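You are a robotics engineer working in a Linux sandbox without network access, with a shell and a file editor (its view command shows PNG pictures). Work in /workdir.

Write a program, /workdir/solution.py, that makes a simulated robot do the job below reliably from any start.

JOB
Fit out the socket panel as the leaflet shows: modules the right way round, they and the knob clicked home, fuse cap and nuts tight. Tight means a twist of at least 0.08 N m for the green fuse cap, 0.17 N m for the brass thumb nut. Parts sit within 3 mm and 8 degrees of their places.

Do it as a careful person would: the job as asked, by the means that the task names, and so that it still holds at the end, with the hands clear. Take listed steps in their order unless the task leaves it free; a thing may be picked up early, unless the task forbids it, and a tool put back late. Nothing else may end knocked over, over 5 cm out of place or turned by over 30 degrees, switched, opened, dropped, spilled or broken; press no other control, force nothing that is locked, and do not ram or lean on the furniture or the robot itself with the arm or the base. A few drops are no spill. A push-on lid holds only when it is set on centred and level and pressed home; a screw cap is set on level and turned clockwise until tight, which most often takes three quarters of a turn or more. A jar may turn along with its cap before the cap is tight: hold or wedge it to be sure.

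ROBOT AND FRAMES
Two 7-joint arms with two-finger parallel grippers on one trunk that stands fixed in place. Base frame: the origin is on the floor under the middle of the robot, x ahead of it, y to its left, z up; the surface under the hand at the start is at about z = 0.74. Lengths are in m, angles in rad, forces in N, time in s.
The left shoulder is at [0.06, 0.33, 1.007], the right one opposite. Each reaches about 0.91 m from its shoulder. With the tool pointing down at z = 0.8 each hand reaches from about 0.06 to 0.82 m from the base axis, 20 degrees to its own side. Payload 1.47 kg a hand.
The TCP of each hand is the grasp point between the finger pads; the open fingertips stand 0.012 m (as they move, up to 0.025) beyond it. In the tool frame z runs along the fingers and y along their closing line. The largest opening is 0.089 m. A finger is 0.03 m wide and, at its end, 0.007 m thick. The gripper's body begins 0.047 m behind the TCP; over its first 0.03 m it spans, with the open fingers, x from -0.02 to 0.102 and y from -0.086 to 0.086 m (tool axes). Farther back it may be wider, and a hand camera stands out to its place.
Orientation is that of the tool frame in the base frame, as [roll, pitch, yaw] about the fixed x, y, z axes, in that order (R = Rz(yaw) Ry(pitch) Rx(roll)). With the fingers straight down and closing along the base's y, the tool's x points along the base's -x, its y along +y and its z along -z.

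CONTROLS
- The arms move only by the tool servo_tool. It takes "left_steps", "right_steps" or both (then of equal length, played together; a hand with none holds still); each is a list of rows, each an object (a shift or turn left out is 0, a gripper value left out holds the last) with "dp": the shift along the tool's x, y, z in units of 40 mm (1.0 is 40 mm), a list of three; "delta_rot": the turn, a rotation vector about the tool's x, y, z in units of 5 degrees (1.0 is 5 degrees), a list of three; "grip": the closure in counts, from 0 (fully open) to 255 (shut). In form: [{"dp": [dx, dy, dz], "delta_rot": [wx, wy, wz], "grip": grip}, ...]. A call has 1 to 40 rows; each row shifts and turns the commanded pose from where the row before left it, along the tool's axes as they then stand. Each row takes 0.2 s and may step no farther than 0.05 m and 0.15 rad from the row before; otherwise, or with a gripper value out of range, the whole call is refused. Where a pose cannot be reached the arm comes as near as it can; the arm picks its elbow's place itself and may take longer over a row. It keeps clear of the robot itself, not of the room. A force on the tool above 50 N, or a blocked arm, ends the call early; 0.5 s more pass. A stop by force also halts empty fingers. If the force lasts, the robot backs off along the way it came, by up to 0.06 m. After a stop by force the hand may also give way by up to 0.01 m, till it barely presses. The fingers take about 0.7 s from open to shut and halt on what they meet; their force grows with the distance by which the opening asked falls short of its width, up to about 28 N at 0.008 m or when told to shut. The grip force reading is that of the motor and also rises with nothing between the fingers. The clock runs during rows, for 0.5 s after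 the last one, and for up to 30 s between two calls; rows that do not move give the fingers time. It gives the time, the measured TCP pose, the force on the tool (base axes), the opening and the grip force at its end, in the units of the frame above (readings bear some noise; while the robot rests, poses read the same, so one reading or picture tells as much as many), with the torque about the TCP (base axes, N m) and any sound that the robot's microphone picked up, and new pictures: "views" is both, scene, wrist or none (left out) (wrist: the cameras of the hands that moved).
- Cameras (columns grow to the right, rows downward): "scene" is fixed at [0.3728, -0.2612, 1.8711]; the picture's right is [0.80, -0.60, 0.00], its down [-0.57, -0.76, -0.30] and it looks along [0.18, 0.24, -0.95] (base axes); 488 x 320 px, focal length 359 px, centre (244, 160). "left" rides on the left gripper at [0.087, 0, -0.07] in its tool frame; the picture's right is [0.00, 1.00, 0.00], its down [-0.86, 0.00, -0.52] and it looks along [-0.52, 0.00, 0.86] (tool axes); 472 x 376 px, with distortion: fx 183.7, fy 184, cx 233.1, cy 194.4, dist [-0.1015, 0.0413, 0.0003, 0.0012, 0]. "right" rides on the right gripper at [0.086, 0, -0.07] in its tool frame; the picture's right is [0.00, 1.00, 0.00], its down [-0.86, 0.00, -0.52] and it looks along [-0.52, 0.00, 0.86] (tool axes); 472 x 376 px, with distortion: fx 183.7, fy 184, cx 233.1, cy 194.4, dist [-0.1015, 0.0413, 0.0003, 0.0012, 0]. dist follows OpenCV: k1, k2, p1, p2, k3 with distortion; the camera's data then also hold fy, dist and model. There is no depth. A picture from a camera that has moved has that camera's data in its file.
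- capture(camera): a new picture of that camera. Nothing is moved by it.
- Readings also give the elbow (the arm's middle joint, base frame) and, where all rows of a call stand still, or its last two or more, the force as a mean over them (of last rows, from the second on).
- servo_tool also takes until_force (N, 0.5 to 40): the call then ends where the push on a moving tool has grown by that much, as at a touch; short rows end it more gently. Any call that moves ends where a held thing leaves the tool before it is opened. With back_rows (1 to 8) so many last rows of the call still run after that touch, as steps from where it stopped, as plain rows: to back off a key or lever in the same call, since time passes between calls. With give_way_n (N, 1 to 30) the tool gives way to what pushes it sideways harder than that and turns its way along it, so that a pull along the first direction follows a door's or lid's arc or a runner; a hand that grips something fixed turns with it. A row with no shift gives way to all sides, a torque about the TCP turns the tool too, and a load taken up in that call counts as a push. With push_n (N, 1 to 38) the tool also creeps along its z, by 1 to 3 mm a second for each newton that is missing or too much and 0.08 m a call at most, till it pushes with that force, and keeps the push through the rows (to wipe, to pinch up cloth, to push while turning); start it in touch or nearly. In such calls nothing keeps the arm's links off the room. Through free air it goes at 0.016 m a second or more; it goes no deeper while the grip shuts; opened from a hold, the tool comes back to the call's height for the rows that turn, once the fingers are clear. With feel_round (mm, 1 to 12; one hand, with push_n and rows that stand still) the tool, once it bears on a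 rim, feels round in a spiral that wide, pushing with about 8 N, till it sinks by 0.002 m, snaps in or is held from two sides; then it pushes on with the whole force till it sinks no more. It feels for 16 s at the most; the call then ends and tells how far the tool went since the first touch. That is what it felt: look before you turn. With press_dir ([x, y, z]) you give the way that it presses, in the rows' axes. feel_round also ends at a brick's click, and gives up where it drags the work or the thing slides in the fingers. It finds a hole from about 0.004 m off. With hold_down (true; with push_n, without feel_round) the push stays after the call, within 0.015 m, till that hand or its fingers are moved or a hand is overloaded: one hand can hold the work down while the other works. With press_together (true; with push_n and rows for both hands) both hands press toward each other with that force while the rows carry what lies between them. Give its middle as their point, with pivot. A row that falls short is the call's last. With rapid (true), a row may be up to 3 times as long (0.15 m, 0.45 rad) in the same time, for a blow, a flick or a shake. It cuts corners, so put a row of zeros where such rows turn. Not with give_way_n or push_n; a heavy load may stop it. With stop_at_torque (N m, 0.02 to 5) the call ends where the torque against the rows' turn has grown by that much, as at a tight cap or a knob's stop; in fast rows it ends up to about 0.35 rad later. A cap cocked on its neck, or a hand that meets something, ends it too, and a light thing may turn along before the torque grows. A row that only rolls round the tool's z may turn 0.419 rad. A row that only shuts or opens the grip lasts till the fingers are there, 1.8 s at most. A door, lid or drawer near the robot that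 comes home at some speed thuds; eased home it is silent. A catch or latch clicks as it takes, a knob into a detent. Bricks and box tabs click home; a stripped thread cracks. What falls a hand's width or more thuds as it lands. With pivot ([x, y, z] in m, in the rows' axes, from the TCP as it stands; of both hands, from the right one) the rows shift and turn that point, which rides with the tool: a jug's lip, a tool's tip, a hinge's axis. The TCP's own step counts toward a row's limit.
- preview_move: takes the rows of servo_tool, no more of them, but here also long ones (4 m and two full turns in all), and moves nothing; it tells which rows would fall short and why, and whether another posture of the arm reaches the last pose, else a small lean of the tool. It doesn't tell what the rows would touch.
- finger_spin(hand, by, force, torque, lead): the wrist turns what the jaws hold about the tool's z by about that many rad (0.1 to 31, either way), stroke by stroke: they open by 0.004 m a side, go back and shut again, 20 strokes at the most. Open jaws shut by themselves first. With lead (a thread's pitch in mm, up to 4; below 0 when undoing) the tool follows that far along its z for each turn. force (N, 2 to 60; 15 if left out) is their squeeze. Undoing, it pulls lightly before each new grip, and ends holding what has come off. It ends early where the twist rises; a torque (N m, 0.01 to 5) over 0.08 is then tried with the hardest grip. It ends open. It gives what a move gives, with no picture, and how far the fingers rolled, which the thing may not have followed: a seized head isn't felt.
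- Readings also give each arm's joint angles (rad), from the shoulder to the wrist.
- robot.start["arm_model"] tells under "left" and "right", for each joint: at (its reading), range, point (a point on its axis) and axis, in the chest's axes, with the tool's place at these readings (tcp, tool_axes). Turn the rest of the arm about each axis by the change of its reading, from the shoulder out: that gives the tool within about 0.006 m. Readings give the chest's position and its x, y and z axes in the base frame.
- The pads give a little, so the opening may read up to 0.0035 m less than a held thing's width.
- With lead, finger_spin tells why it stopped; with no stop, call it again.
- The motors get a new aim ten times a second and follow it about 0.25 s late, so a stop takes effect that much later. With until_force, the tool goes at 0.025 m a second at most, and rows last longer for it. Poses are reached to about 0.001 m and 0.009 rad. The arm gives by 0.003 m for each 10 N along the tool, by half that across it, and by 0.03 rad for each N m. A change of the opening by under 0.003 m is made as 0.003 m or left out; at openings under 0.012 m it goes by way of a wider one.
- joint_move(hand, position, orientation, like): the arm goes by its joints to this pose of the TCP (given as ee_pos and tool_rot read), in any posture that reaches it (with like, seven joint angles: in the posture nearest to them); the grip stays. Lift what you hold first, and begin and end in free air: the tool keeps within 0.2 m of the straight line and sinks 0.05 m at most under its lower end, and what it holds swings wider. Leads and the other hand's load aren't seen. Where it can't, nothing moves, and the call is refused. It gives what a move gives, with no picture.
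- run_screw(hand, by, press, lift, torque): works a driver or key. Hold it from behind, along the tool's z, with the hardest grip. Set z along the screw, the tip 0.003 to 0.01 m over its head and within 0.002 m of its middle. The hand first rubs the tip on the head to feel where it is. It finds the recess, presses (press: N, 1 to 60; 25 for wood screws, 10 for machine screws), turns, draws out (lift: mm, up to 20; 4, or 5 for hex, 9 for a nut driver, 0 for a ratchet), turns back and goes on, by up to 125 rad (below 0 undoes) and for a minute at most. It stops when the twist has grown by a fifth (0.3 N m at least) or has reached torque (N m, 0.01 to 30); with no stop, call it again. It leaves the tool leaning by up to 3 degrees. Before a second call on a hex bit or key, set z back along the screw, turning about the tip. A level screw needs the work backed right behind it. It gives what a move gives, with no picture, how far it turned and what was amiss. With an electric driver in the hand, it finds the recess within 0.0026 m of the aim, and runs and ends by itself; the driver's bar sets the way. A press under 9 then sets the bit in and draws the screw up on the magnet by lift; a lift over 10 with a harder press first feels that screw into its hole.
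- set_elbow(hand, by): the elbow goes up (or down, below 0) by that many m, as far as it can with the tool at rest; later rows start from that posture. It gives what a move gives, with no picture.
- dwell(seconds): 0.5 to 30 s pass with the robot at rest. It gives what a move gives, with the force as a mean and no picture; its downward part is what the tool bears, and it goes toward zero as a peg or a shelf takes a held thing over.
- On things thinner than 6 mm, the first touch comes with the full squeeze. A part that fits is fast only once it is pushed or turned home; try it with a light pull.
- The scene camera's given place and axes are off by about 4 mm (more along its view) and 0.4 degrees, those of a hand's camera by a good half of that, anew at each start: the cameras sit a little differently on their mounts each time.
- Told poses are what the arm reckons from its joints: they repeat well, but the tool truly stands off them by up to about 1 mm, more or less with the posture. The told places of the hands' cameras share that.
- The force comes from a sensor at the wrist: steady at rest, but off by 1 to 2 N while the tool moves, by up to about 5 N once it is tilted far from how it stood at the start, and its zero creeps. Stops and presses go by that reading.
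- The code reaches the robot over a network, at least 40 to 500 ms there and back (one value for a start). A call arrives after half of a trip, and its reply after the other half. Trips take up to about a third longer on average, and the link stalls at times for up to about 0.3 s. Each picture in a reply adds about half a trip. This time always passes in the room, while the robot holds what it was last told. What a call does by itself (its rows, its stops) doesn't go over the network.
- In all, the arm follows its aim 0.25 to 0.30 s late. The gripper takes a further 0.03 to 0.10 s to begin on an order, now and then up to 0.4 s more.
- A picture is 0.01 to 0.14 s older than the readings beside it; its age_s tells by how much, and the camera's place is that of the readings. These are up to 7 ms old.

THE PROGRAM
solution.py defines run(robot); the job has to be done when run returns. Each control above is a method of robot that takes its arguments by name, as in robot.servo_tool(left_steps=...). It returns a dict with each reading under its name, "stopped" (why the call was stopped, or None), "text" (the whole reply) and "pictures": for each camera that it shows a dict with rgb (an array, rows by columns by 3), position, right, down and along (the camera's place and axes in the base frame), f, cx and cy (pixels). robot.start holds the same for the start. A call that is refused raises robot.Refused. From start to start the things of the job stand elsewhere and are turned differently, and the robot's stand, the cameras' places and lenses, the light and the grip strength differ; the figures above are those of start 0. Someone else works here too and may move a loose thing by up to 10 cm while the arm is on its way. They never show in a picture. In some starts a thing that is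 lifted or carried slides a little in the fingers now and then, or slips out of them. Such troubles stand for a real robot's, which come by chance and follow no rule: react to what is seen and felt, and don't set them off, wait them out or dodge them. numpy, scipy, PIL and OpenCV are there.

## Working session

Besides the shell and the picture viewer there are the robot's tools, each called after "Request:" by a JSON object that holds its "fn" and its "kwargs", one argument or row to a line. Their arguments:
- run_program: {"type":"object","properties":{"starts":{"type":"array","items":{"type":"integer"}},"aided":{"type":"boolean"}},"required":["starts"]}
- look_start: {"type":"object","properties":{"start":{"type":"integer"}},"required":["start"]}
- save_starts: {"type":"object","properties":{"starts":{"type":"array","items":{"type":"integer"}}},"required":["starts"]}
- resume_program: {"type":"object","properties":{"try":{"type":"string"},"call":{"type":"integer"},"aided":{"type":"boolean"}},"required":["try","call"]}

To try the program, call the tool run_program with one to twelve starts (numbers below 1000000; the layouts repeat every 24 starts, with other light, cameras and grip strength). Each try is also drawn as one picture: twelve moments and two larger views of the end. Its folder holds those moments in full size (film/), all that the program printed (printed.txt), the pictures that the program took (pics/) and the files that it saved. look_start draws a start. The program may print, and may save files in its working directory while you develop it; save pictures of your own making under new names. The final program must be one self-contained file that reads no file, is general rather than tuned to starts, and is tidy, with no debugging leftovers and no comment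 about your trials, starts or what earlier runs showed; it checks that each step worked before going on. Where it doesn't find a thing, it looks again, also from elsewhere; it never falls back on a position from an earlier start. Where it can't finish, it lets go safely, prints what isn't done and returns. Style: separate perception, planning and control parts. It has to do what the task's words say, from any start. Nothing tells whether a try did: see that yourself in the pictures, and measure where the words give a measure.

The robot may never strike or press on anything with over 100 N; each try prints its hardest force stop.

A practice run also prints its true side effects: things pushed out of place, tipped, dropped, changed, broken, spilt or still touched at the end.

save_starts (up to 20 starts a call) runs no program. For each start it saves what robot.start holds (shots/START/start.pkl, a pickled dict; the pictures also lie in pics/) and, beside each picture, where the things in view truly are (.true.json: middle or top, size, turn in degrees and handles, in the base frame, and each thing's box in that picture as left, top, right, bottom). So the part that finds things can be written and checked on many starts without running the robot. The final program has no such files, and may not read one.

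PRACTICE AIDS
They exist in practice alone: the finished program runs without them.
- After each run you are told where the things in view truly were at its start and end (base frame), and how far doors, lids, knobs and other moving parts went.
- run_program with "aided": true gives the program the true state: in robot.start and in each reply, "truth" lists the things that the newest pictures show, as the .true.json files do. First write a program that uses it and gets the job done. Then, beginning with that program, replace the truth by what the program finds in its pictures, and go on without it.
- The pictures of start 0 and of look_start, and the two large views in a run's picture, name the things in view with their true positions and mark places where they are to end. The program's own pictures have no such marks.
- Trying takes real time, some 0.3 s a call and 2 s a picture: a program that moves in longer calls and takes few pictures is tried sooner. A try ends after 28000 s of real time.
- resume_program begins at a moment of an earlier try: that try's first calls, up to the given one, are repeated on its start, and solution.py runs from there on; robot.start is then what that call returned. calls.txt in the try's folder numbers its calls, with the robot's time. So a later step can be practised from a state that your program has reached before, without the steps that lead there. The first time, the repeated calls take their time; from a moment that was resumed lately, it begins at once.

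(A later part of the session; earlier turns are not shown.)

Request:
{"fn": "run_program", "kwargs": {
  "starts": [72,73,74,75,76,77,78,79]
}}

```text
start 72: the program ran to its end; ended at 1527 s after 895 calls; force stops 0; side effects: none; picture: runs/033_start72/film.png
truly, at the start (base frame, m): white cartridge fuse middle [0.719, 0.272, 0.76], turned 122.0 degrees; narrow cover plate middle [0.682, -0.01, 0.756], turned -90.0 degrees; wide cover plate middle [0.762, -0.01, 0.756], turned -90.0 degrees; white socket module middle [0.443, -0.286, 0.756], turned -91.0 degrees; white socket module middle [0.586, -0.395, 0.756], turned -94.0 degrees; white socket module middle [0.613, -0.328, 0.756], turned -126.0 degrees; grey charger module middle [0.624, -0.466, 0.756], turned -134.0 degrees; blue timer module middle [0.685, -0.307, 0.761], turned -82.0 degrees; white switch module middle [0.454, 0.239, 0.757], turned -102.0 degrees; white switch module middle [0.532, 0.363, 0.751], turned 172.0 degrees; white switch module middle [0.584, 0.215, 0.751], turned 62.0 degrees; white switch module middle [0.61, 0.349, 0.751], turned 48.0 degrees; red switch module middle [0.637, 0.28, 0.757], turned -94.0 degrees; amber pilot light middle [0.388, 0.081, 0.749], turned 170.0 degrees; black timer knob middle [0.685, -0.397, 0.748], turned 81.0 degrees; green fuse cap middle [0.765, 0.337, 0.754], turned 122.0 degrees
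truly, at the end (base frame, m): narrow cover plate middle [0.529, -0.03, 0.774], turned -90.0 degrees; wide cover plate middle [0.596, -0.03, 0.774], turned -90.0 degrees; white socket module middle [0.596, -0.001, 0.77], turned -90.0 degrees; white socket module middle [0.596, -0.115, 0.77], turned -90.0 degrees; white socket module middle [0.596, -0.058, 0.77], turned -90.0 degrees; grey charger module middle [0.596, -0.172, 0.77], turned -90.0 degrees; blue timer module middle [0.596, 0.056, 0.775], turned -90.0 degrees; white switch module middle [0.529, -0.172, 0.771], turned -89.0 degrees; white switch module middle [0.529, -0.058, 0.771], turned -90.0 degrees; white switch module middle [0.529, -0.115, 0.771], turned -90.0 degrees; white switch module middle [0.529, -0.001, 0.771], turned -90.0 degrees; red switch module middle [0.529, 0.113, 0.771], turned -90.0 degrees; amber pilot light middle [0.528, 0.056, 0.77], turned 91.0 degrees; black timer knob middle [0.595, 0.055, 0.796], turned 129.0 degrees; green fuse cap middle [0.596, 0.113, 0.793], turned 114.0 degrees; brass thumb nut middle [0.529, -0.22, 0.784], turned 60.0 degrees
Trying again: the timer is not where it was.
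The panel is fitted out.

start 73: the program ran to its end; ended at 1478 s after 806 calls; force stops 0; side effects: none; picture: runs/033_start73/film.png
truly, at the start (base frame, m): white cartridge fuse middle [0.767, 0.285, 0.76], turned 85.0 degrees; narrow cover plate middle [0.7, -0.03, 0.756], turned -90.0 degrees; wide cover plate middle [0.78, -0.03, 0.756], turned -90.0 degrees; white socket module middle [0.48, -0.328, 0.756], turned -71.0 degrees; white socket module middle [0.54, -0.409, 0.756], turned -101.0 degrees; white socket module middle [0.613, -0.317, 0.756], turned -90.0 degrees; grey charger module middle [0.544, -0.511, 0.756], turned -131.0 degrees; blue timer module middle [0.621, -0.383, 0.761], turned -109.0 degrees; white switch module middle [0.509, 0.284, 0.757], turned -66.0 degrees; white switch module middle [0.584, 0.383, 0.751], turned -106.0 degrees; white switch module middle [0.602, 0.227, 0.751], turned 45.0 degrees; white switch module middle [0.647, 0.343, 0.757], turned -74.0 degrees; red switch module middle [0.667, 0.213, 0.751], turned -172.0 degrees; amber pilot light middle [0.649, 0.038, 0.749], turned -135.0 degrees; black timer knob middle [0.621, -0.443, 0.748], turned 95.0 degrees; green fuse cap middle [0.626, 0.291, 0.754], turned -22.0 degrees
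truly, at the end (base frame, m): narrow cover plate middle [0.529, -0.029, 0.774], turned -90.0 degrees; wide cover plate middle [0.596, -0.03, 0.774], turned -90.0 degrees; white socket module middle [0.596, -0.001, 0.77], turned -90.0 degrees; white socket module middle [0.596, -0.115, 0.77], turned -90.0 degrees; white socket module middle [0.596, -0.058, 0.77], turned -89.0 degrees; grey charger module middle [0.596, -0.172, 0.77], turned -90.0 degrees; blue timer module middle [0.596, 0.056, 0.775], turned -90.0 degrees; white switch module middle [0.529, -0.115, 0.771], turned -90.0 degrees; white switch module middle [0.529, -0.001, 0.771], turned -90.0 degrees; white switch module middle [0.529, -0.172, 0.771], turned -90.0 degrees; white switch module middle [0.529, -0.058, 0.771], turned -90.0 degrees; red switch module middle [0.529, 0.113, 0.771], turned -90.0 degrees; amber pilot light middle [0.529, 0.056, 0.771], turned -73.0 degrees; black timer knob middle [0.596, 0.056, 0.795], turned 136.0 degrees; green fuse cap middle [0.596, 0.113, 0.793], turned -31.0 degrees; brass thumb nut middle [0.596, -0.22, 0.784], turned 151.0 degrees
The panel is fitted out.

start 74: the program ran to its end; ended at 1533 s after 829 calls; force stops 0; side effects: none; picture: runs/033_start74/film.png
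truly, at the start (base frame, m): narrow cover plate middle [0.7, -0.08, 0.756], turned -90.0 degrees; wide cover plate middle [0.78, -0.08, 0.756], turned -90.0 degrees; white socket module middle [0.412, -0.363, 0.756], turned -85.0 degrees; white socket module middle [0.511, -0.346, 0.756], turned -93.0 degrees; white socket module middle [0.602, -0.387, 0.756], turned -57.0 degrees; grey charger module middle [0.604, -0.492, 0.756], turned 145.0 degrees; blue timer module middle [0.671, -0.395, 0.761], turned -95.0 degrees; white switch module middle [0.466, 0.2, 0.757], turned -127.0 degrees; white switch module middle [0.48, 0.306, 0.751], turned 81.0 degrees; white switch module middle [0.537, 0.192, 0.751], turned 48.0 degrees; white switch module middle [0.683, 0.297, 0.751], turned 69.0 degrees; red switch module middle [0.642, 0.195, 0.751], turned 48.0 degrees; amber pilot light middle [0.42, 0.302, 0.749], turned -114.0 degrees; black timer knob middle [0.725, -0.496, 0.748], turned -1.0 degrees; green fuse cap middle [0.86, 0.179, 0.754], turned -61.0 degrees; brass thumb nut middle [0.707, -0.318, 0.746], turned 96.0 degrees
truly, at the end (base frame, m): narrow cover plate middle [0.529, -0.079, 0.774], turned -90.0 degrees; wide cover plate middle [0.596, -0.08, 0.774], turned -90.0 degrees; white socket module middle [0.596, -0.051, 0.77], turned -90.0 degrees; white socket module middle [0.596, -0.108, 0.77], turned -90.0 degrees; white socket module middle [0.596, -0.165, 0.771], turned -90.0 degrees; grey charger module middle [0.596, -0.222, 0.77], turned -90.0 degrees; blue timer module middle [0.596, 0.006, 0.775], turned -90.0 degrees; white switch module middle [0.529, -0.222, 0.772], turned -90.0 degrees; white switch module middle [0.529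, -0.108, 0.771], turned -90.0 degrees; white switch module middle [0.529, -0.165, 0.771], turned -90.0 degrees; white switch module middle [0.529, -0.051, 0.771], turned -90.0 degrees; red switch module middle [0.529, 0.063, 0.771], turned -90.0 degrees; amber pilot light middle [0.529, 0.006, 0.771], turned 76.0 degrees; black timer knob middle [0.596, 0.006, 0.795], turned -15.0 degrees; green fuse cap middle [0.596, 0.063, 0.793], turned -130.0 degrees; brass thumb nut middle [0.529, -0.27, 0.784], turned 91.0 degrees
The panel is fitted out.

start 75: the program ran to its end; ended at 1593 s after 835 calls; force stops 1, the hardest at 57 N; side effects: none; picture: runs/033_start75/film.png
truly, at the start (base frame, m): white cartridge fuse middle [0.777, 0.364, 0.76], turned 76.0 degrees; narrow cover plate middle [0.695, 0.105, 0.756], turned -88.0 degrees; wide cover plate middle [0.775, 0.108, 0.756], turned -88.0 degrees; white socket module middle [0.507, -0.143, 0.756], turned -55.0 degrees; white socket module middle [0.454, -0.247, 0.756], turned -128.0 degrees; white socket module middle [0.599, -0.161, 0.756], turned 80.0 degrees; grey charger module middle [0.622, -0.245, 0.756], turned 148.0 degrees; blue timer module middle [0.69, -0.151, 0.761], turned -53.0 degrees; white switch module middle [0.456, 0.296, 0.757], turned -61.0 degrees; white switch module middle [0.474, 0.391, 0.757], turned -57.0 degrees; white switch module middle [0.577, 0.405, 0.757], turned -92.0 degrees; white switch module middle [0.521, 0.463, 0.757], turned -78.0 degrees; red switch module middle [0.643, 0.38, 0.757], turned -98.0 degrees; amber pilot light middle [0.516, 0.344, 0.749], turned -20.0 degrees; black timer knob middle [0.672, -0.356, 0.748],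 turned -67.0 degrees; green fuse cap middle [0.771, 0.465, 0.754], turned -35.0 degrees
truly, at the end (base frame, m): narrow cover plate middle [0.529, 0.12, 0.774], turned -90.0 degrees; wide cover plate middle [0.596, 0.12, 0.774], turned -90.0 degrees; white socket module middle [0.596, 0.149, 0.77], turned -90.0 degrees; white socket module middle [0.596, 0.092, 0.77], turned -90.0 degrees; white socket module middle [0.596, 0.035, 0.77], turned -90.0 degrees; grey charger module middle [0.596, -0.022, 0.77], turned -90.0 degrees; blue timer module middle [0.596, 0.206, 0.775], turned -90.0 degrees; white switch module middle [0.529, -0.022, 0.771], turned -90.0 degrees; white switch module middle [0.529, 0.035, 0.771], turned -90.0 degrees; white switch module middle [0.529, 0.092, 0.771], turned -90.0 degrees; white switch module middle [0.529, 0.149, 0.771], turned -90.0 degrees; red switch module middle [0.529, 0.263, 0.771], turned -90.0 degrees; amber pilot light middle [0.529, 0.206, 0.771], turned 92.0 degrees; black timer knob middle [0.596, 0.206, 0.795], turned 4.0 degrees; green fuse cap middle [0.596, 0.263, 0.793], turned 15.0 degrees; brass thumb nut middle [0.596, -0.07, 0.784], turned 143.0 degrees
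Trying again: the fuse cap is not where it was.
The panel is fitted out.

start 76: the program ran to its end; ended at 1382 s after 772 calls; force stops 0; side effects: none; picture: runs/033_start76/film.png
truly, at the start (base frame, m): narrow cover plate middle [0.684, -0.076, 0.756], turned -89.0 degrees; wide cover plate middle [0.764, -0.075, 0.756], turned -89.0 degrees; white socket module middle [0.521, -0.377, 0.756], turned -112.0 degrees; white socket module middle [0.434, -0.34, 0.756], turned -4.0 degrees; white socket module middle [0.588, -0.384, 0.756], turned -90.0 degrees; grey charger module middle [0.568, -0.537, 0.756], turned -9.0 degrees; blue timer module middle [0.67, -0.389, 0.761], turned -89.0 degrees; white switch module middle [0.401, 0.067, 0.757], turned -113.0 degrees; white switch module middle [0.428, 0.125, 0.757], turned -55.0 degrees; white switch module middle [0.499, 0.224, 0.751], turned -134.0 degrees; white switch module middle [0.518, 0.284, 0.757], turned -91.0 degrees; red switch module middle [0.643, 0.182, 0.751], turned -29.0 degrees; amber pilot light middle [0.782, 0.2, 0.749], turned -2.0 degrees; black timer knob middle [0.66, -0.48, 0.748], turned -65.0 degrees; green fuse cap middle [0.765, 0.272, 0.754], turned -169.0 degrees; brass thumb nut middle [0.78, -0.335, 0.746], turned 33.0 degrees
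truly, at the end (base frame, m): narrow cover plate middle [0.529, -0.08, 0.774], turned -90.0 degrees; wide cover plate middle [0.596, -0.079, 0.774], turned -90.0 degrees; white socket module middle [0.596, -0.108, 0.77], turned -90.0 degrees; white socket module middle [0.596, -0.051, 0.77], turned -90.0 degrees; white socket module middle [0.596, -0.165, 0.771], turned -90.0 degrees; grey charger module middle [0.596, -0.222, 0.77], turned -90.0 degrees; blue timer module middle [0.596, 0.006, 0.775], turned -90.0 degrees; white switch module middle [0.529, -0.222, 0.771], turned -90.0 degrees; white switch module middle [0.529, -0.165, 0.771], turned -90.0 degrees; white switch module middle [0.529, -0.108, 0.771], turned -90.0 degrees; white switch module middle [0.529, -0.051, 0.771], turned -90.0 degrees; red switch module middle [0.529, 0.063, 0.771], turned -90.0 degrees; amber pilot light middle [0.529, 0.006, 0.77], turned -46.0 degrees; black timer knob middle [0.596, 0.006, 0.795], turned -15.0 degrees; green fuse cap middle [0.596, 0.063, 0.793], turned 167.0 degrees; brass thumb nut middle [0.529, -0.27, 0.784], turned 38.0 degrees
Trying again: the timer knob is not where it was.
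The panel is fitted out.

start 77: the program ran to its end; ended at 1570 s after 797 calls; force stops 0; side effects: none; picture: runs/033_start77/film.png
truly, at the start (base frame, m): white cartridge fuse middle [0.769, 0.29, 0.76], turned 74.0 degrees; narrow cover plate middle [0.707, 0.022, 0.756], turned -87.0 degrees; wide cover plate middle [0.787, 0.026, 0.756], turned -87.0 degrees; white socket module middle [0.549, -0.291, 0.756], turned -103.0 degrees; white socket module middle [0.437, -0.413, 0.756], turned -31.0 degrees; white socket module middle [0.621, -0.252, 0.756], turned -180.0 degrees; grey charger module middle [0.694, -0.441, 0.756], turned 176.0 degrees; blue timer module middle [0.688, -0.239, 0.761], turned -147.0 degrees; white switch module middle [0.425, 0.228, 0.757], turned -88.0 degrees; white switch module middle [0.518, 0.4, 0.751], turned -109.0 degrees; white switch module middle [0.575, 0.298, 0.757], turned -65.0 degrees; white switch module middle [0.491, 0.284, 0.751], turned -102.0 degrees; red switch module middle [0.696, 0.323, 0.757], turned -110.0 degrees; amber pilot light middle [0.878, 0.324, 0.749], turned -122.0 degrees; black timer knob middle [0.559, -0.376, 0.748], turned 83.0 degrees; green fuse cap middle [0.918, 0.372, 0.754], turned 175.0 degrees
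truly, at the end (base frame, m): narrow cover plate middle [0.529, 0.021, 0.774], turned -90.0 degrees; wide cover plate middle [0.596, 0.02, 0.774], turned -90.0 degrees; white socket module middle [0.596, 0.049, 0.77], turned -90.0 degrees; white socket module middle [0.596, -0.065, 0.77], turned -90.0 degrees; white socket module middle [0.596, -0.008, 0.77], turned -90.0 degrees; grey charger module middle [0.596, -0.122, 0.77], turned -90.0 degrees; blue timer module middle [0.596, 0.106, 0.775], turned -90.0 degrees; white switch module middle [0.529, -0.122, 0.772], turned -90.0 degrees; white switch module middle [0.529, 0.049, 0.771], turned -90.0 degrees; white switch module middle [0.529, -0.008, 0.771], turned -90.0 degrees; white switch module middle [0.529, -0.065, 0.771], turned -90.0 degrees; red switch module middle [0.529, 0.163, 0.771], turned -90.0 degrees; amber pilot light middle [0.529, 0.106, 0.771], turned -45.0 degrees; black timer knob middle [0.596, 0.106, 0.795], turned 123.0 degrees; green fuse cap middle [0.596, 0.163, 0.793], turned 92.0 degrees; brass thumb nut middle [0.529, -0.17, 0.784], turned 82.0 degrees
The panel is fitted out.

start 78: the program ran to its end; ended at 1444 s after 783 calls; force stops 0; side effects: none; picture: runs/033_start78/film.png
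truly, at the start (base frame, m): narrow cover plate middle [0.707, 0.025, 0.756], turned -95.0 degrees; wide cover plate middle [0.787, 0.017, 0.756], turned -95.0 degrees; white socket module middle [0.509, -0.241, 0.756], turned -102.0 degrees; white socket module middle [0.397, -0.272, 0.756], turned -92.0 degrees; white socket module middle [0.581, -0.297, 0.756], turned -114.0 degrees; grey charger module middle [0.591, -0.406, 0.756], turned 95.0 degrees; blue timer module middle [0.669, -0.226, 0.761], turned -76.0 degrees; white switch module middle [0.406, 0.242, 0.757], turned -68.0 degrees; white switch module middle [0.418, 0.444, 0.751], turned -102.0 degrees; white switch module middle [0.52, 0.323, 0.757], turned -86.0 degrees; white switch module middle [0.622, 0.389, 0.757], turned -101.0 degrees; red switch module middle [0.729, 0.298, 0.751], turned 133.0 degrees; amber pilot light middle [0.466, 0.185, 0.749], turned -100.0 degrees; black timer knob middle [0.781, -0.339, 0.748], turned 118.0 degrees; green fuse cap middle [0.719, 0.415, 0.754], turned 67.0 degrees; brass thumb nut middle [0.681, -0.294, 0.746], turned 123.0 degrees
truly, at the end (base frame, m): narrow cover plate middle [0.529, 0.02, 0.774], turned -90.0 degrees; wide cover plate middle [0.596, 0.02, 0.774], turned -90.0 degrees; white socket module middle [0.596, 0.049, 0.77], turned -90.0 degrees; white socket module middle [0.596, -0.008, 0.771], turned -90.0 degrees; white socket module middle [0.596, -0.065, 0.77], turned -90.0 degrees; grey charger module middle [0.596, -0.122, 0.77], turned -90.0 degrees; blue timer module middle [0.596, 0.106, 0.775], turned -90.0 degrees; white switch module middle [0.529, -0.122, 0.771], turned -90.0 degrees; white switch module middle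 [0.529, -0.008, 0.771], turned -90.0 degrees; white switch module middle [0.529, -0.065, 0.771], turned -90.0 degrees; white switch module middle [0.529, 0.049, 0.771], turned -90.0 degrees; red switch module middle [0.529, 0.163, 0.771], turned -90.0 degrees; amber pilot light middle [0.529, 0.106, 0.772], turned 103.0 degrees; black timer knob middle [0.596, 0.106, 0.795], turned 175.0 degrees; green fuse cap middle [0.596, 0.163, 0.793], turned 90.0 degrees; brass thumb nut middle [0.529, -0.17, 0.784], turned 129.0 degrees
The panel is fitted out.

start 79: the program ran to its end; ended at 1604 s after 862 calls; force stops 1, the hardest at 50 N; side effects: none; picture: runs/033_start79/film.png
truly, at the start (base frame, m): white cartridge fuse middle [0.685, 0.338, 0.76], turned 119.0 degrees; narrow cover plate middle [0.687, 0.012, 0.756], turned -88.0 degrees; wide cover plate middle [0.767, 0.015, 0.756], turned -88.0 degrees; white socket module middle [0.448, -0.203, 0.756], turned -114.0 degrees; white socket module middle [0.497, -0.376, 0.756], turned -92.0 degrees; white socket module middle [0.609, -0.268, 0.756], turned -119.0 degrees; grey charger module middle [0.644, -0.425, 0.756], turned -51.0 degrees; blue timer module middle [0.692, -0.258, 0.761], turned -95.0 degrees; white switch module middle [0.48, 0.267, 0.757], turned -85.0 degrees; white switch module middle [0.428, 0.382, 0.751], turned -64.0 degrees; white switch module middle [0.541, 0.291, 0.751], turned 60.0 degrees; white switch module middle [0.536, 0.364, 0.757], turned -125.0 degrees; red switch module middle [0.712, 0.267, 0.751], turned -31.0 degrees; amber pilot light middle [0.446, 0.187, 0.749], turned 150.0 degrees; black timer knob middle [0.759, -0.357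, 0.748], turned 139.0 degrees; green fuse cap middle [0.703, 0.399, 0.754], turned 104.0 degrees
truly, at the end (base frame, m): narrow cover plate middle [0.528, 0.02, 0.774], turned -90.0 degrees; wide cover plate middle [0.596, 0.02, 0.774], turned -90.0 degrees; white socket module middle [0.596, 0.048, 0.77], turned -90.0 degrees; white socket module middle [0.596, -0.066, 0.77], turned -90.0 degrees; white socket module middle [0.596, -0.009, 0.77], turned -90.0 degrees; grey charger module middle [0.596, -0.123, 0.77], turned -90.0 degrees; blue timer module middle [0.596, 0.105, 0.775], turned -90.0 degrees; white switch module middle [0.529, -0.122, 0.771], turned -91.0 degrees; white switch module middle [0.529, -0.009, 0.771], turned -90.0 degrees; white switch module middle [0.529, -0.066, 0.771], turned -90.0 degrees; white switch module middle [0.529, 0.049, 0.771], turned -90.0 degrees; red switch module middle [0.529, 0.162, 0.771], turned -90.0 degrees; amber pilot light middle [0.529, 0.106, 0.77], turned -67.0 degrees; black timer knob middle [0.596, 0.105, 0.795], turned -178.0 degrees; green fuse cap middle [0.596, 0.163, 0.793], turned 37.0 degrees; brass thumb nut middle [0.529, -0.17, 0.784], turned 62.0 degrees
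The panel is fitted out.
```

```bash
cd /workdir; ls runs/033_start75 runs/033_start75/film; cat rep.py; grep -n -i "above 50\|50 N\|overload" runs/033_start75/calls.txt runs/033_start79/calls.txt | cut -c1-260 | head; sed -n 100,104p runs/033_start75/calls.txt | cut -c1-240
```

```text
runs/033_start75:
calls.txt
film
film.png
pics
printed.txt
solution.py

runs/033_start75/film:
00_0s.png
01_36s.png
02_115s.png
03_172s.png
04_250s.png
05_364s.png
06_557s.png
07_765s.png
08_943s.png
09_1104s.png
10_1378s.png
11_1593s.png
import glob,re,sys
for f in sorted(glob.glob('runs/%s*/log.txt'%sys.argv[1])):
    L=open(f).read().split('\n');seat='';out=[];th=[];last=None
    for l in L:
        n=l[1:].split(' ')[0]
        if '=====' in l:
            seat=' '.join(l.split('=====')[1].split(' at ')[0].split()[1:])[:9]
            if last: th.append(last);last=None
        if 'STROKE' in l: m=re.search(r'STROKE ([-\d.]+) \+([-\d.]+)',l);last='%.1f'%(float(m[1])+float(m[2]))
        if 'REFUSED' in l: out.append(n+' REFUSED')
        if 'PRINT' in l and 'fitted out' not in l:
            t=l.split('PRINT ')[1].replace('Trying again: ','');out.append(n+' '+seat+': '+('slip' if 'left the tool' in t else t[:60]))
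    print(f.split('/')[1],'threads',th+[last],'|','; '.join(out))
100 211.1 s joint_move
101 212.5 s joint_move
102 214.0 s joint_move
103 215.6 s joint_move
104 216.7 s servo_tool
```

View /workdir/runs/033_start75/film.png

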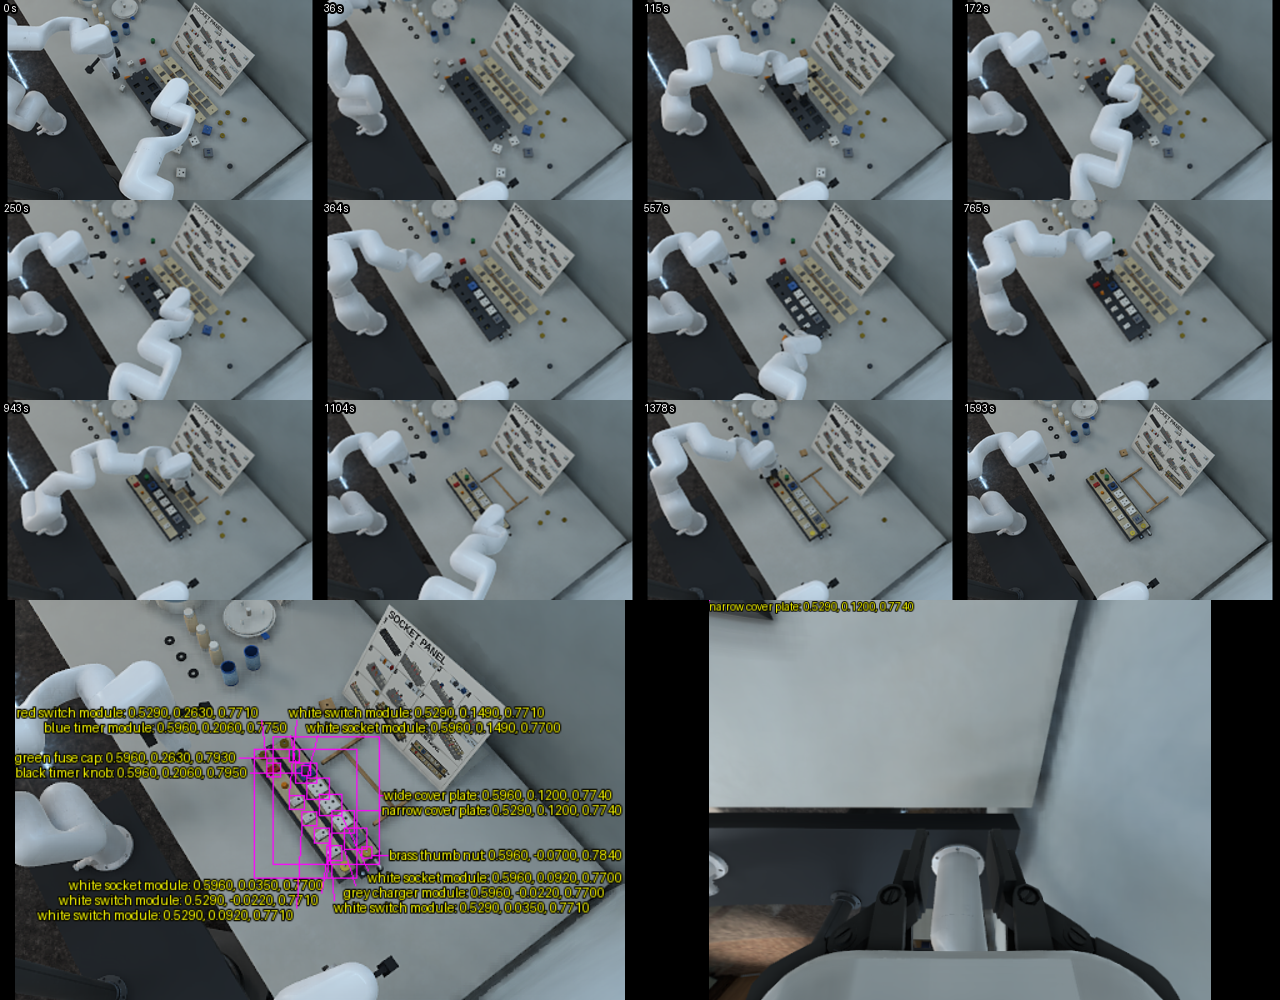

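```bash
cd /workdir; cat > ends.py <<'EOF'
import glob, sys, cv2, numpy as np
tiles=[]
for d in sorted(glob.glob('runs/%s_*'%sys.argv[1]), key=lambda d:int(d.split('start')[1])):
    im=cv2.imread(sorted(glob.glob(d+'/film/*.png'))[-1])
    h,w=im.shape[:2]
    c=cv2.resize(im[int(.27*h):int(.99*h), int(.33*w):int(.80*w)],(480,480),interpolation=cv2.INTER_CUBIC)
    c=np.uint8(np.clip(c*(190/np.median(c)),0,255))
    cv2.putText(c,d.split('_')[1],(5,20),0,.6,(0,0,255),2); tiles.append(c)
while len(tiles)%4: tiles.append(tiles[0]*0)
cv2.imwrite('v/ends_%s.png'%sys.argv[1],np.vstack([np.hstack(tiles[k:k+4]) for k in range(0,len(tiles),4)]))
EOF
python3 ends.py 033; ls runs/033_start75/pics | tail -6; cat runs/033_start75/printed.txt
```

```text
835_right.json
835_right.png
844_left.json
844_left.png
859_left.json
859_left.png
Trying again: the fuse cap is not where it was.
The panel is fitted out.
```

View /workdir/v/ends_033.png

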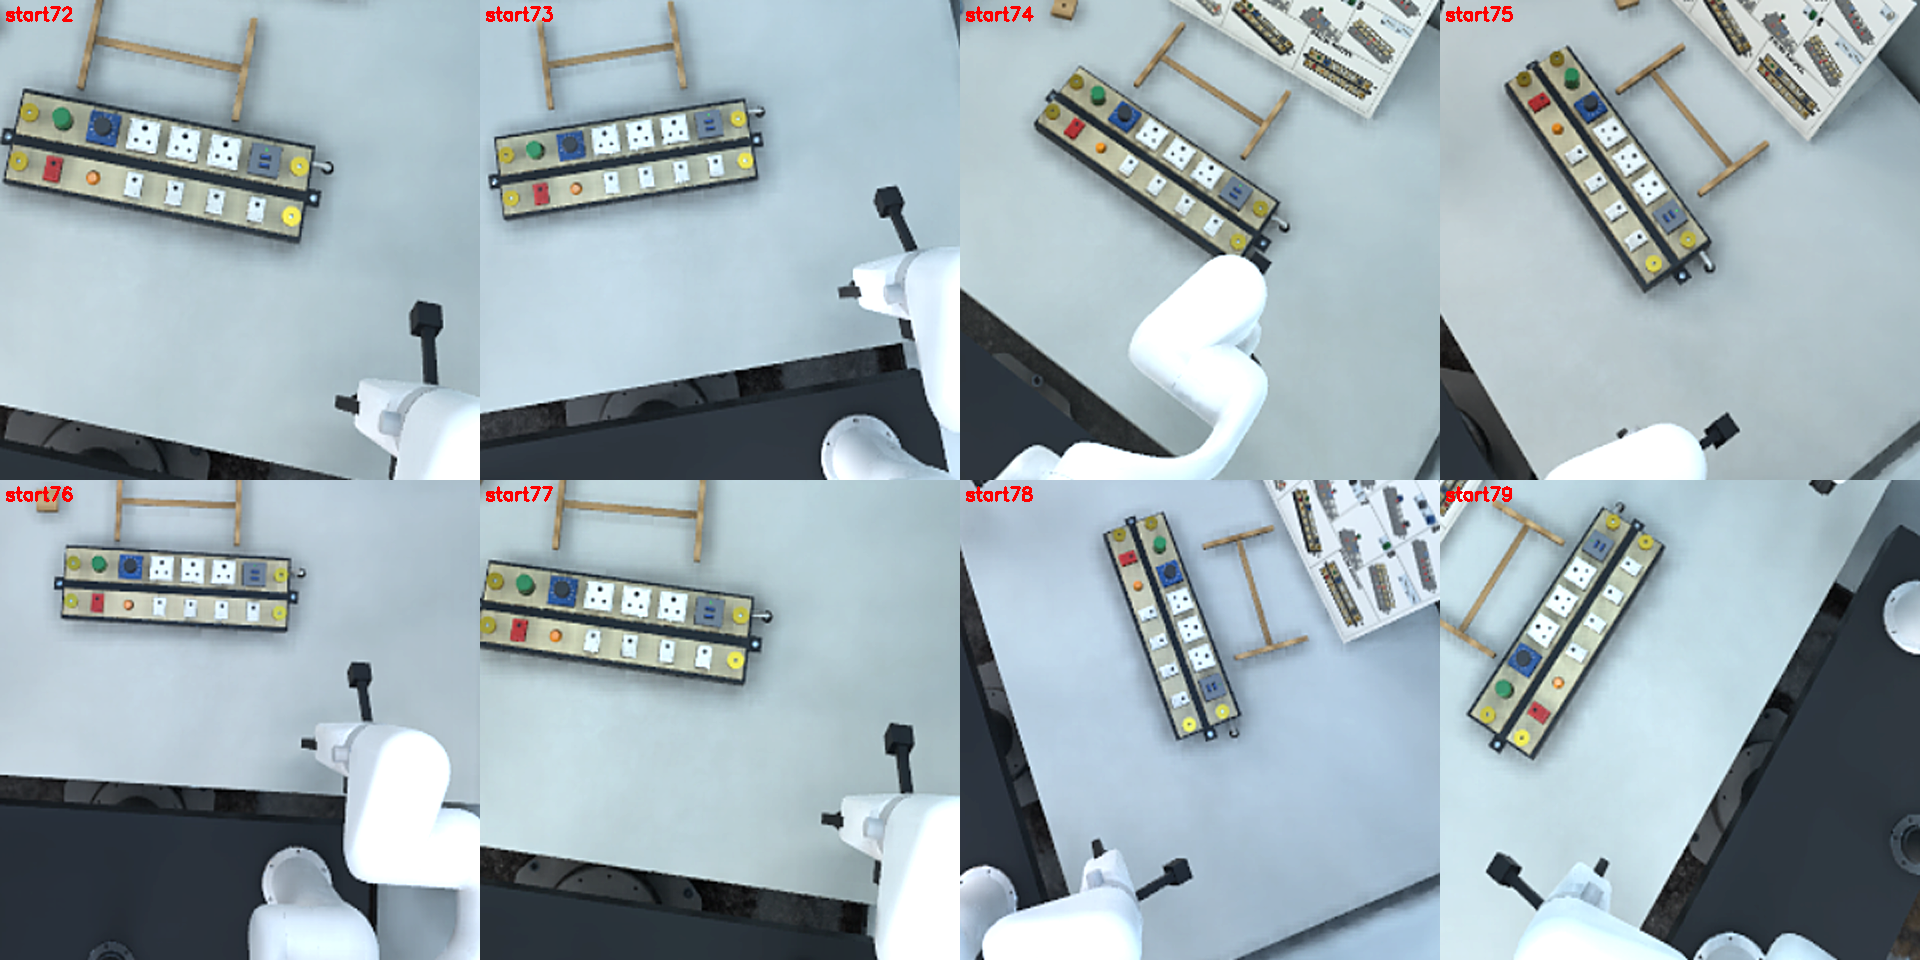

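```bash
cd /workdir && ls runs/033_start74/film | tail -2; tail -5 runs/033_start74/calls.txt
```

```text
10_1307s.png
11_1533s.png
825 1525.9 s servo_tool
826 1527.6 s servo_tool
827 1528.7 s servo_tool
828 1530.0 s servo_tool
829 1533.1 s joint_move
```

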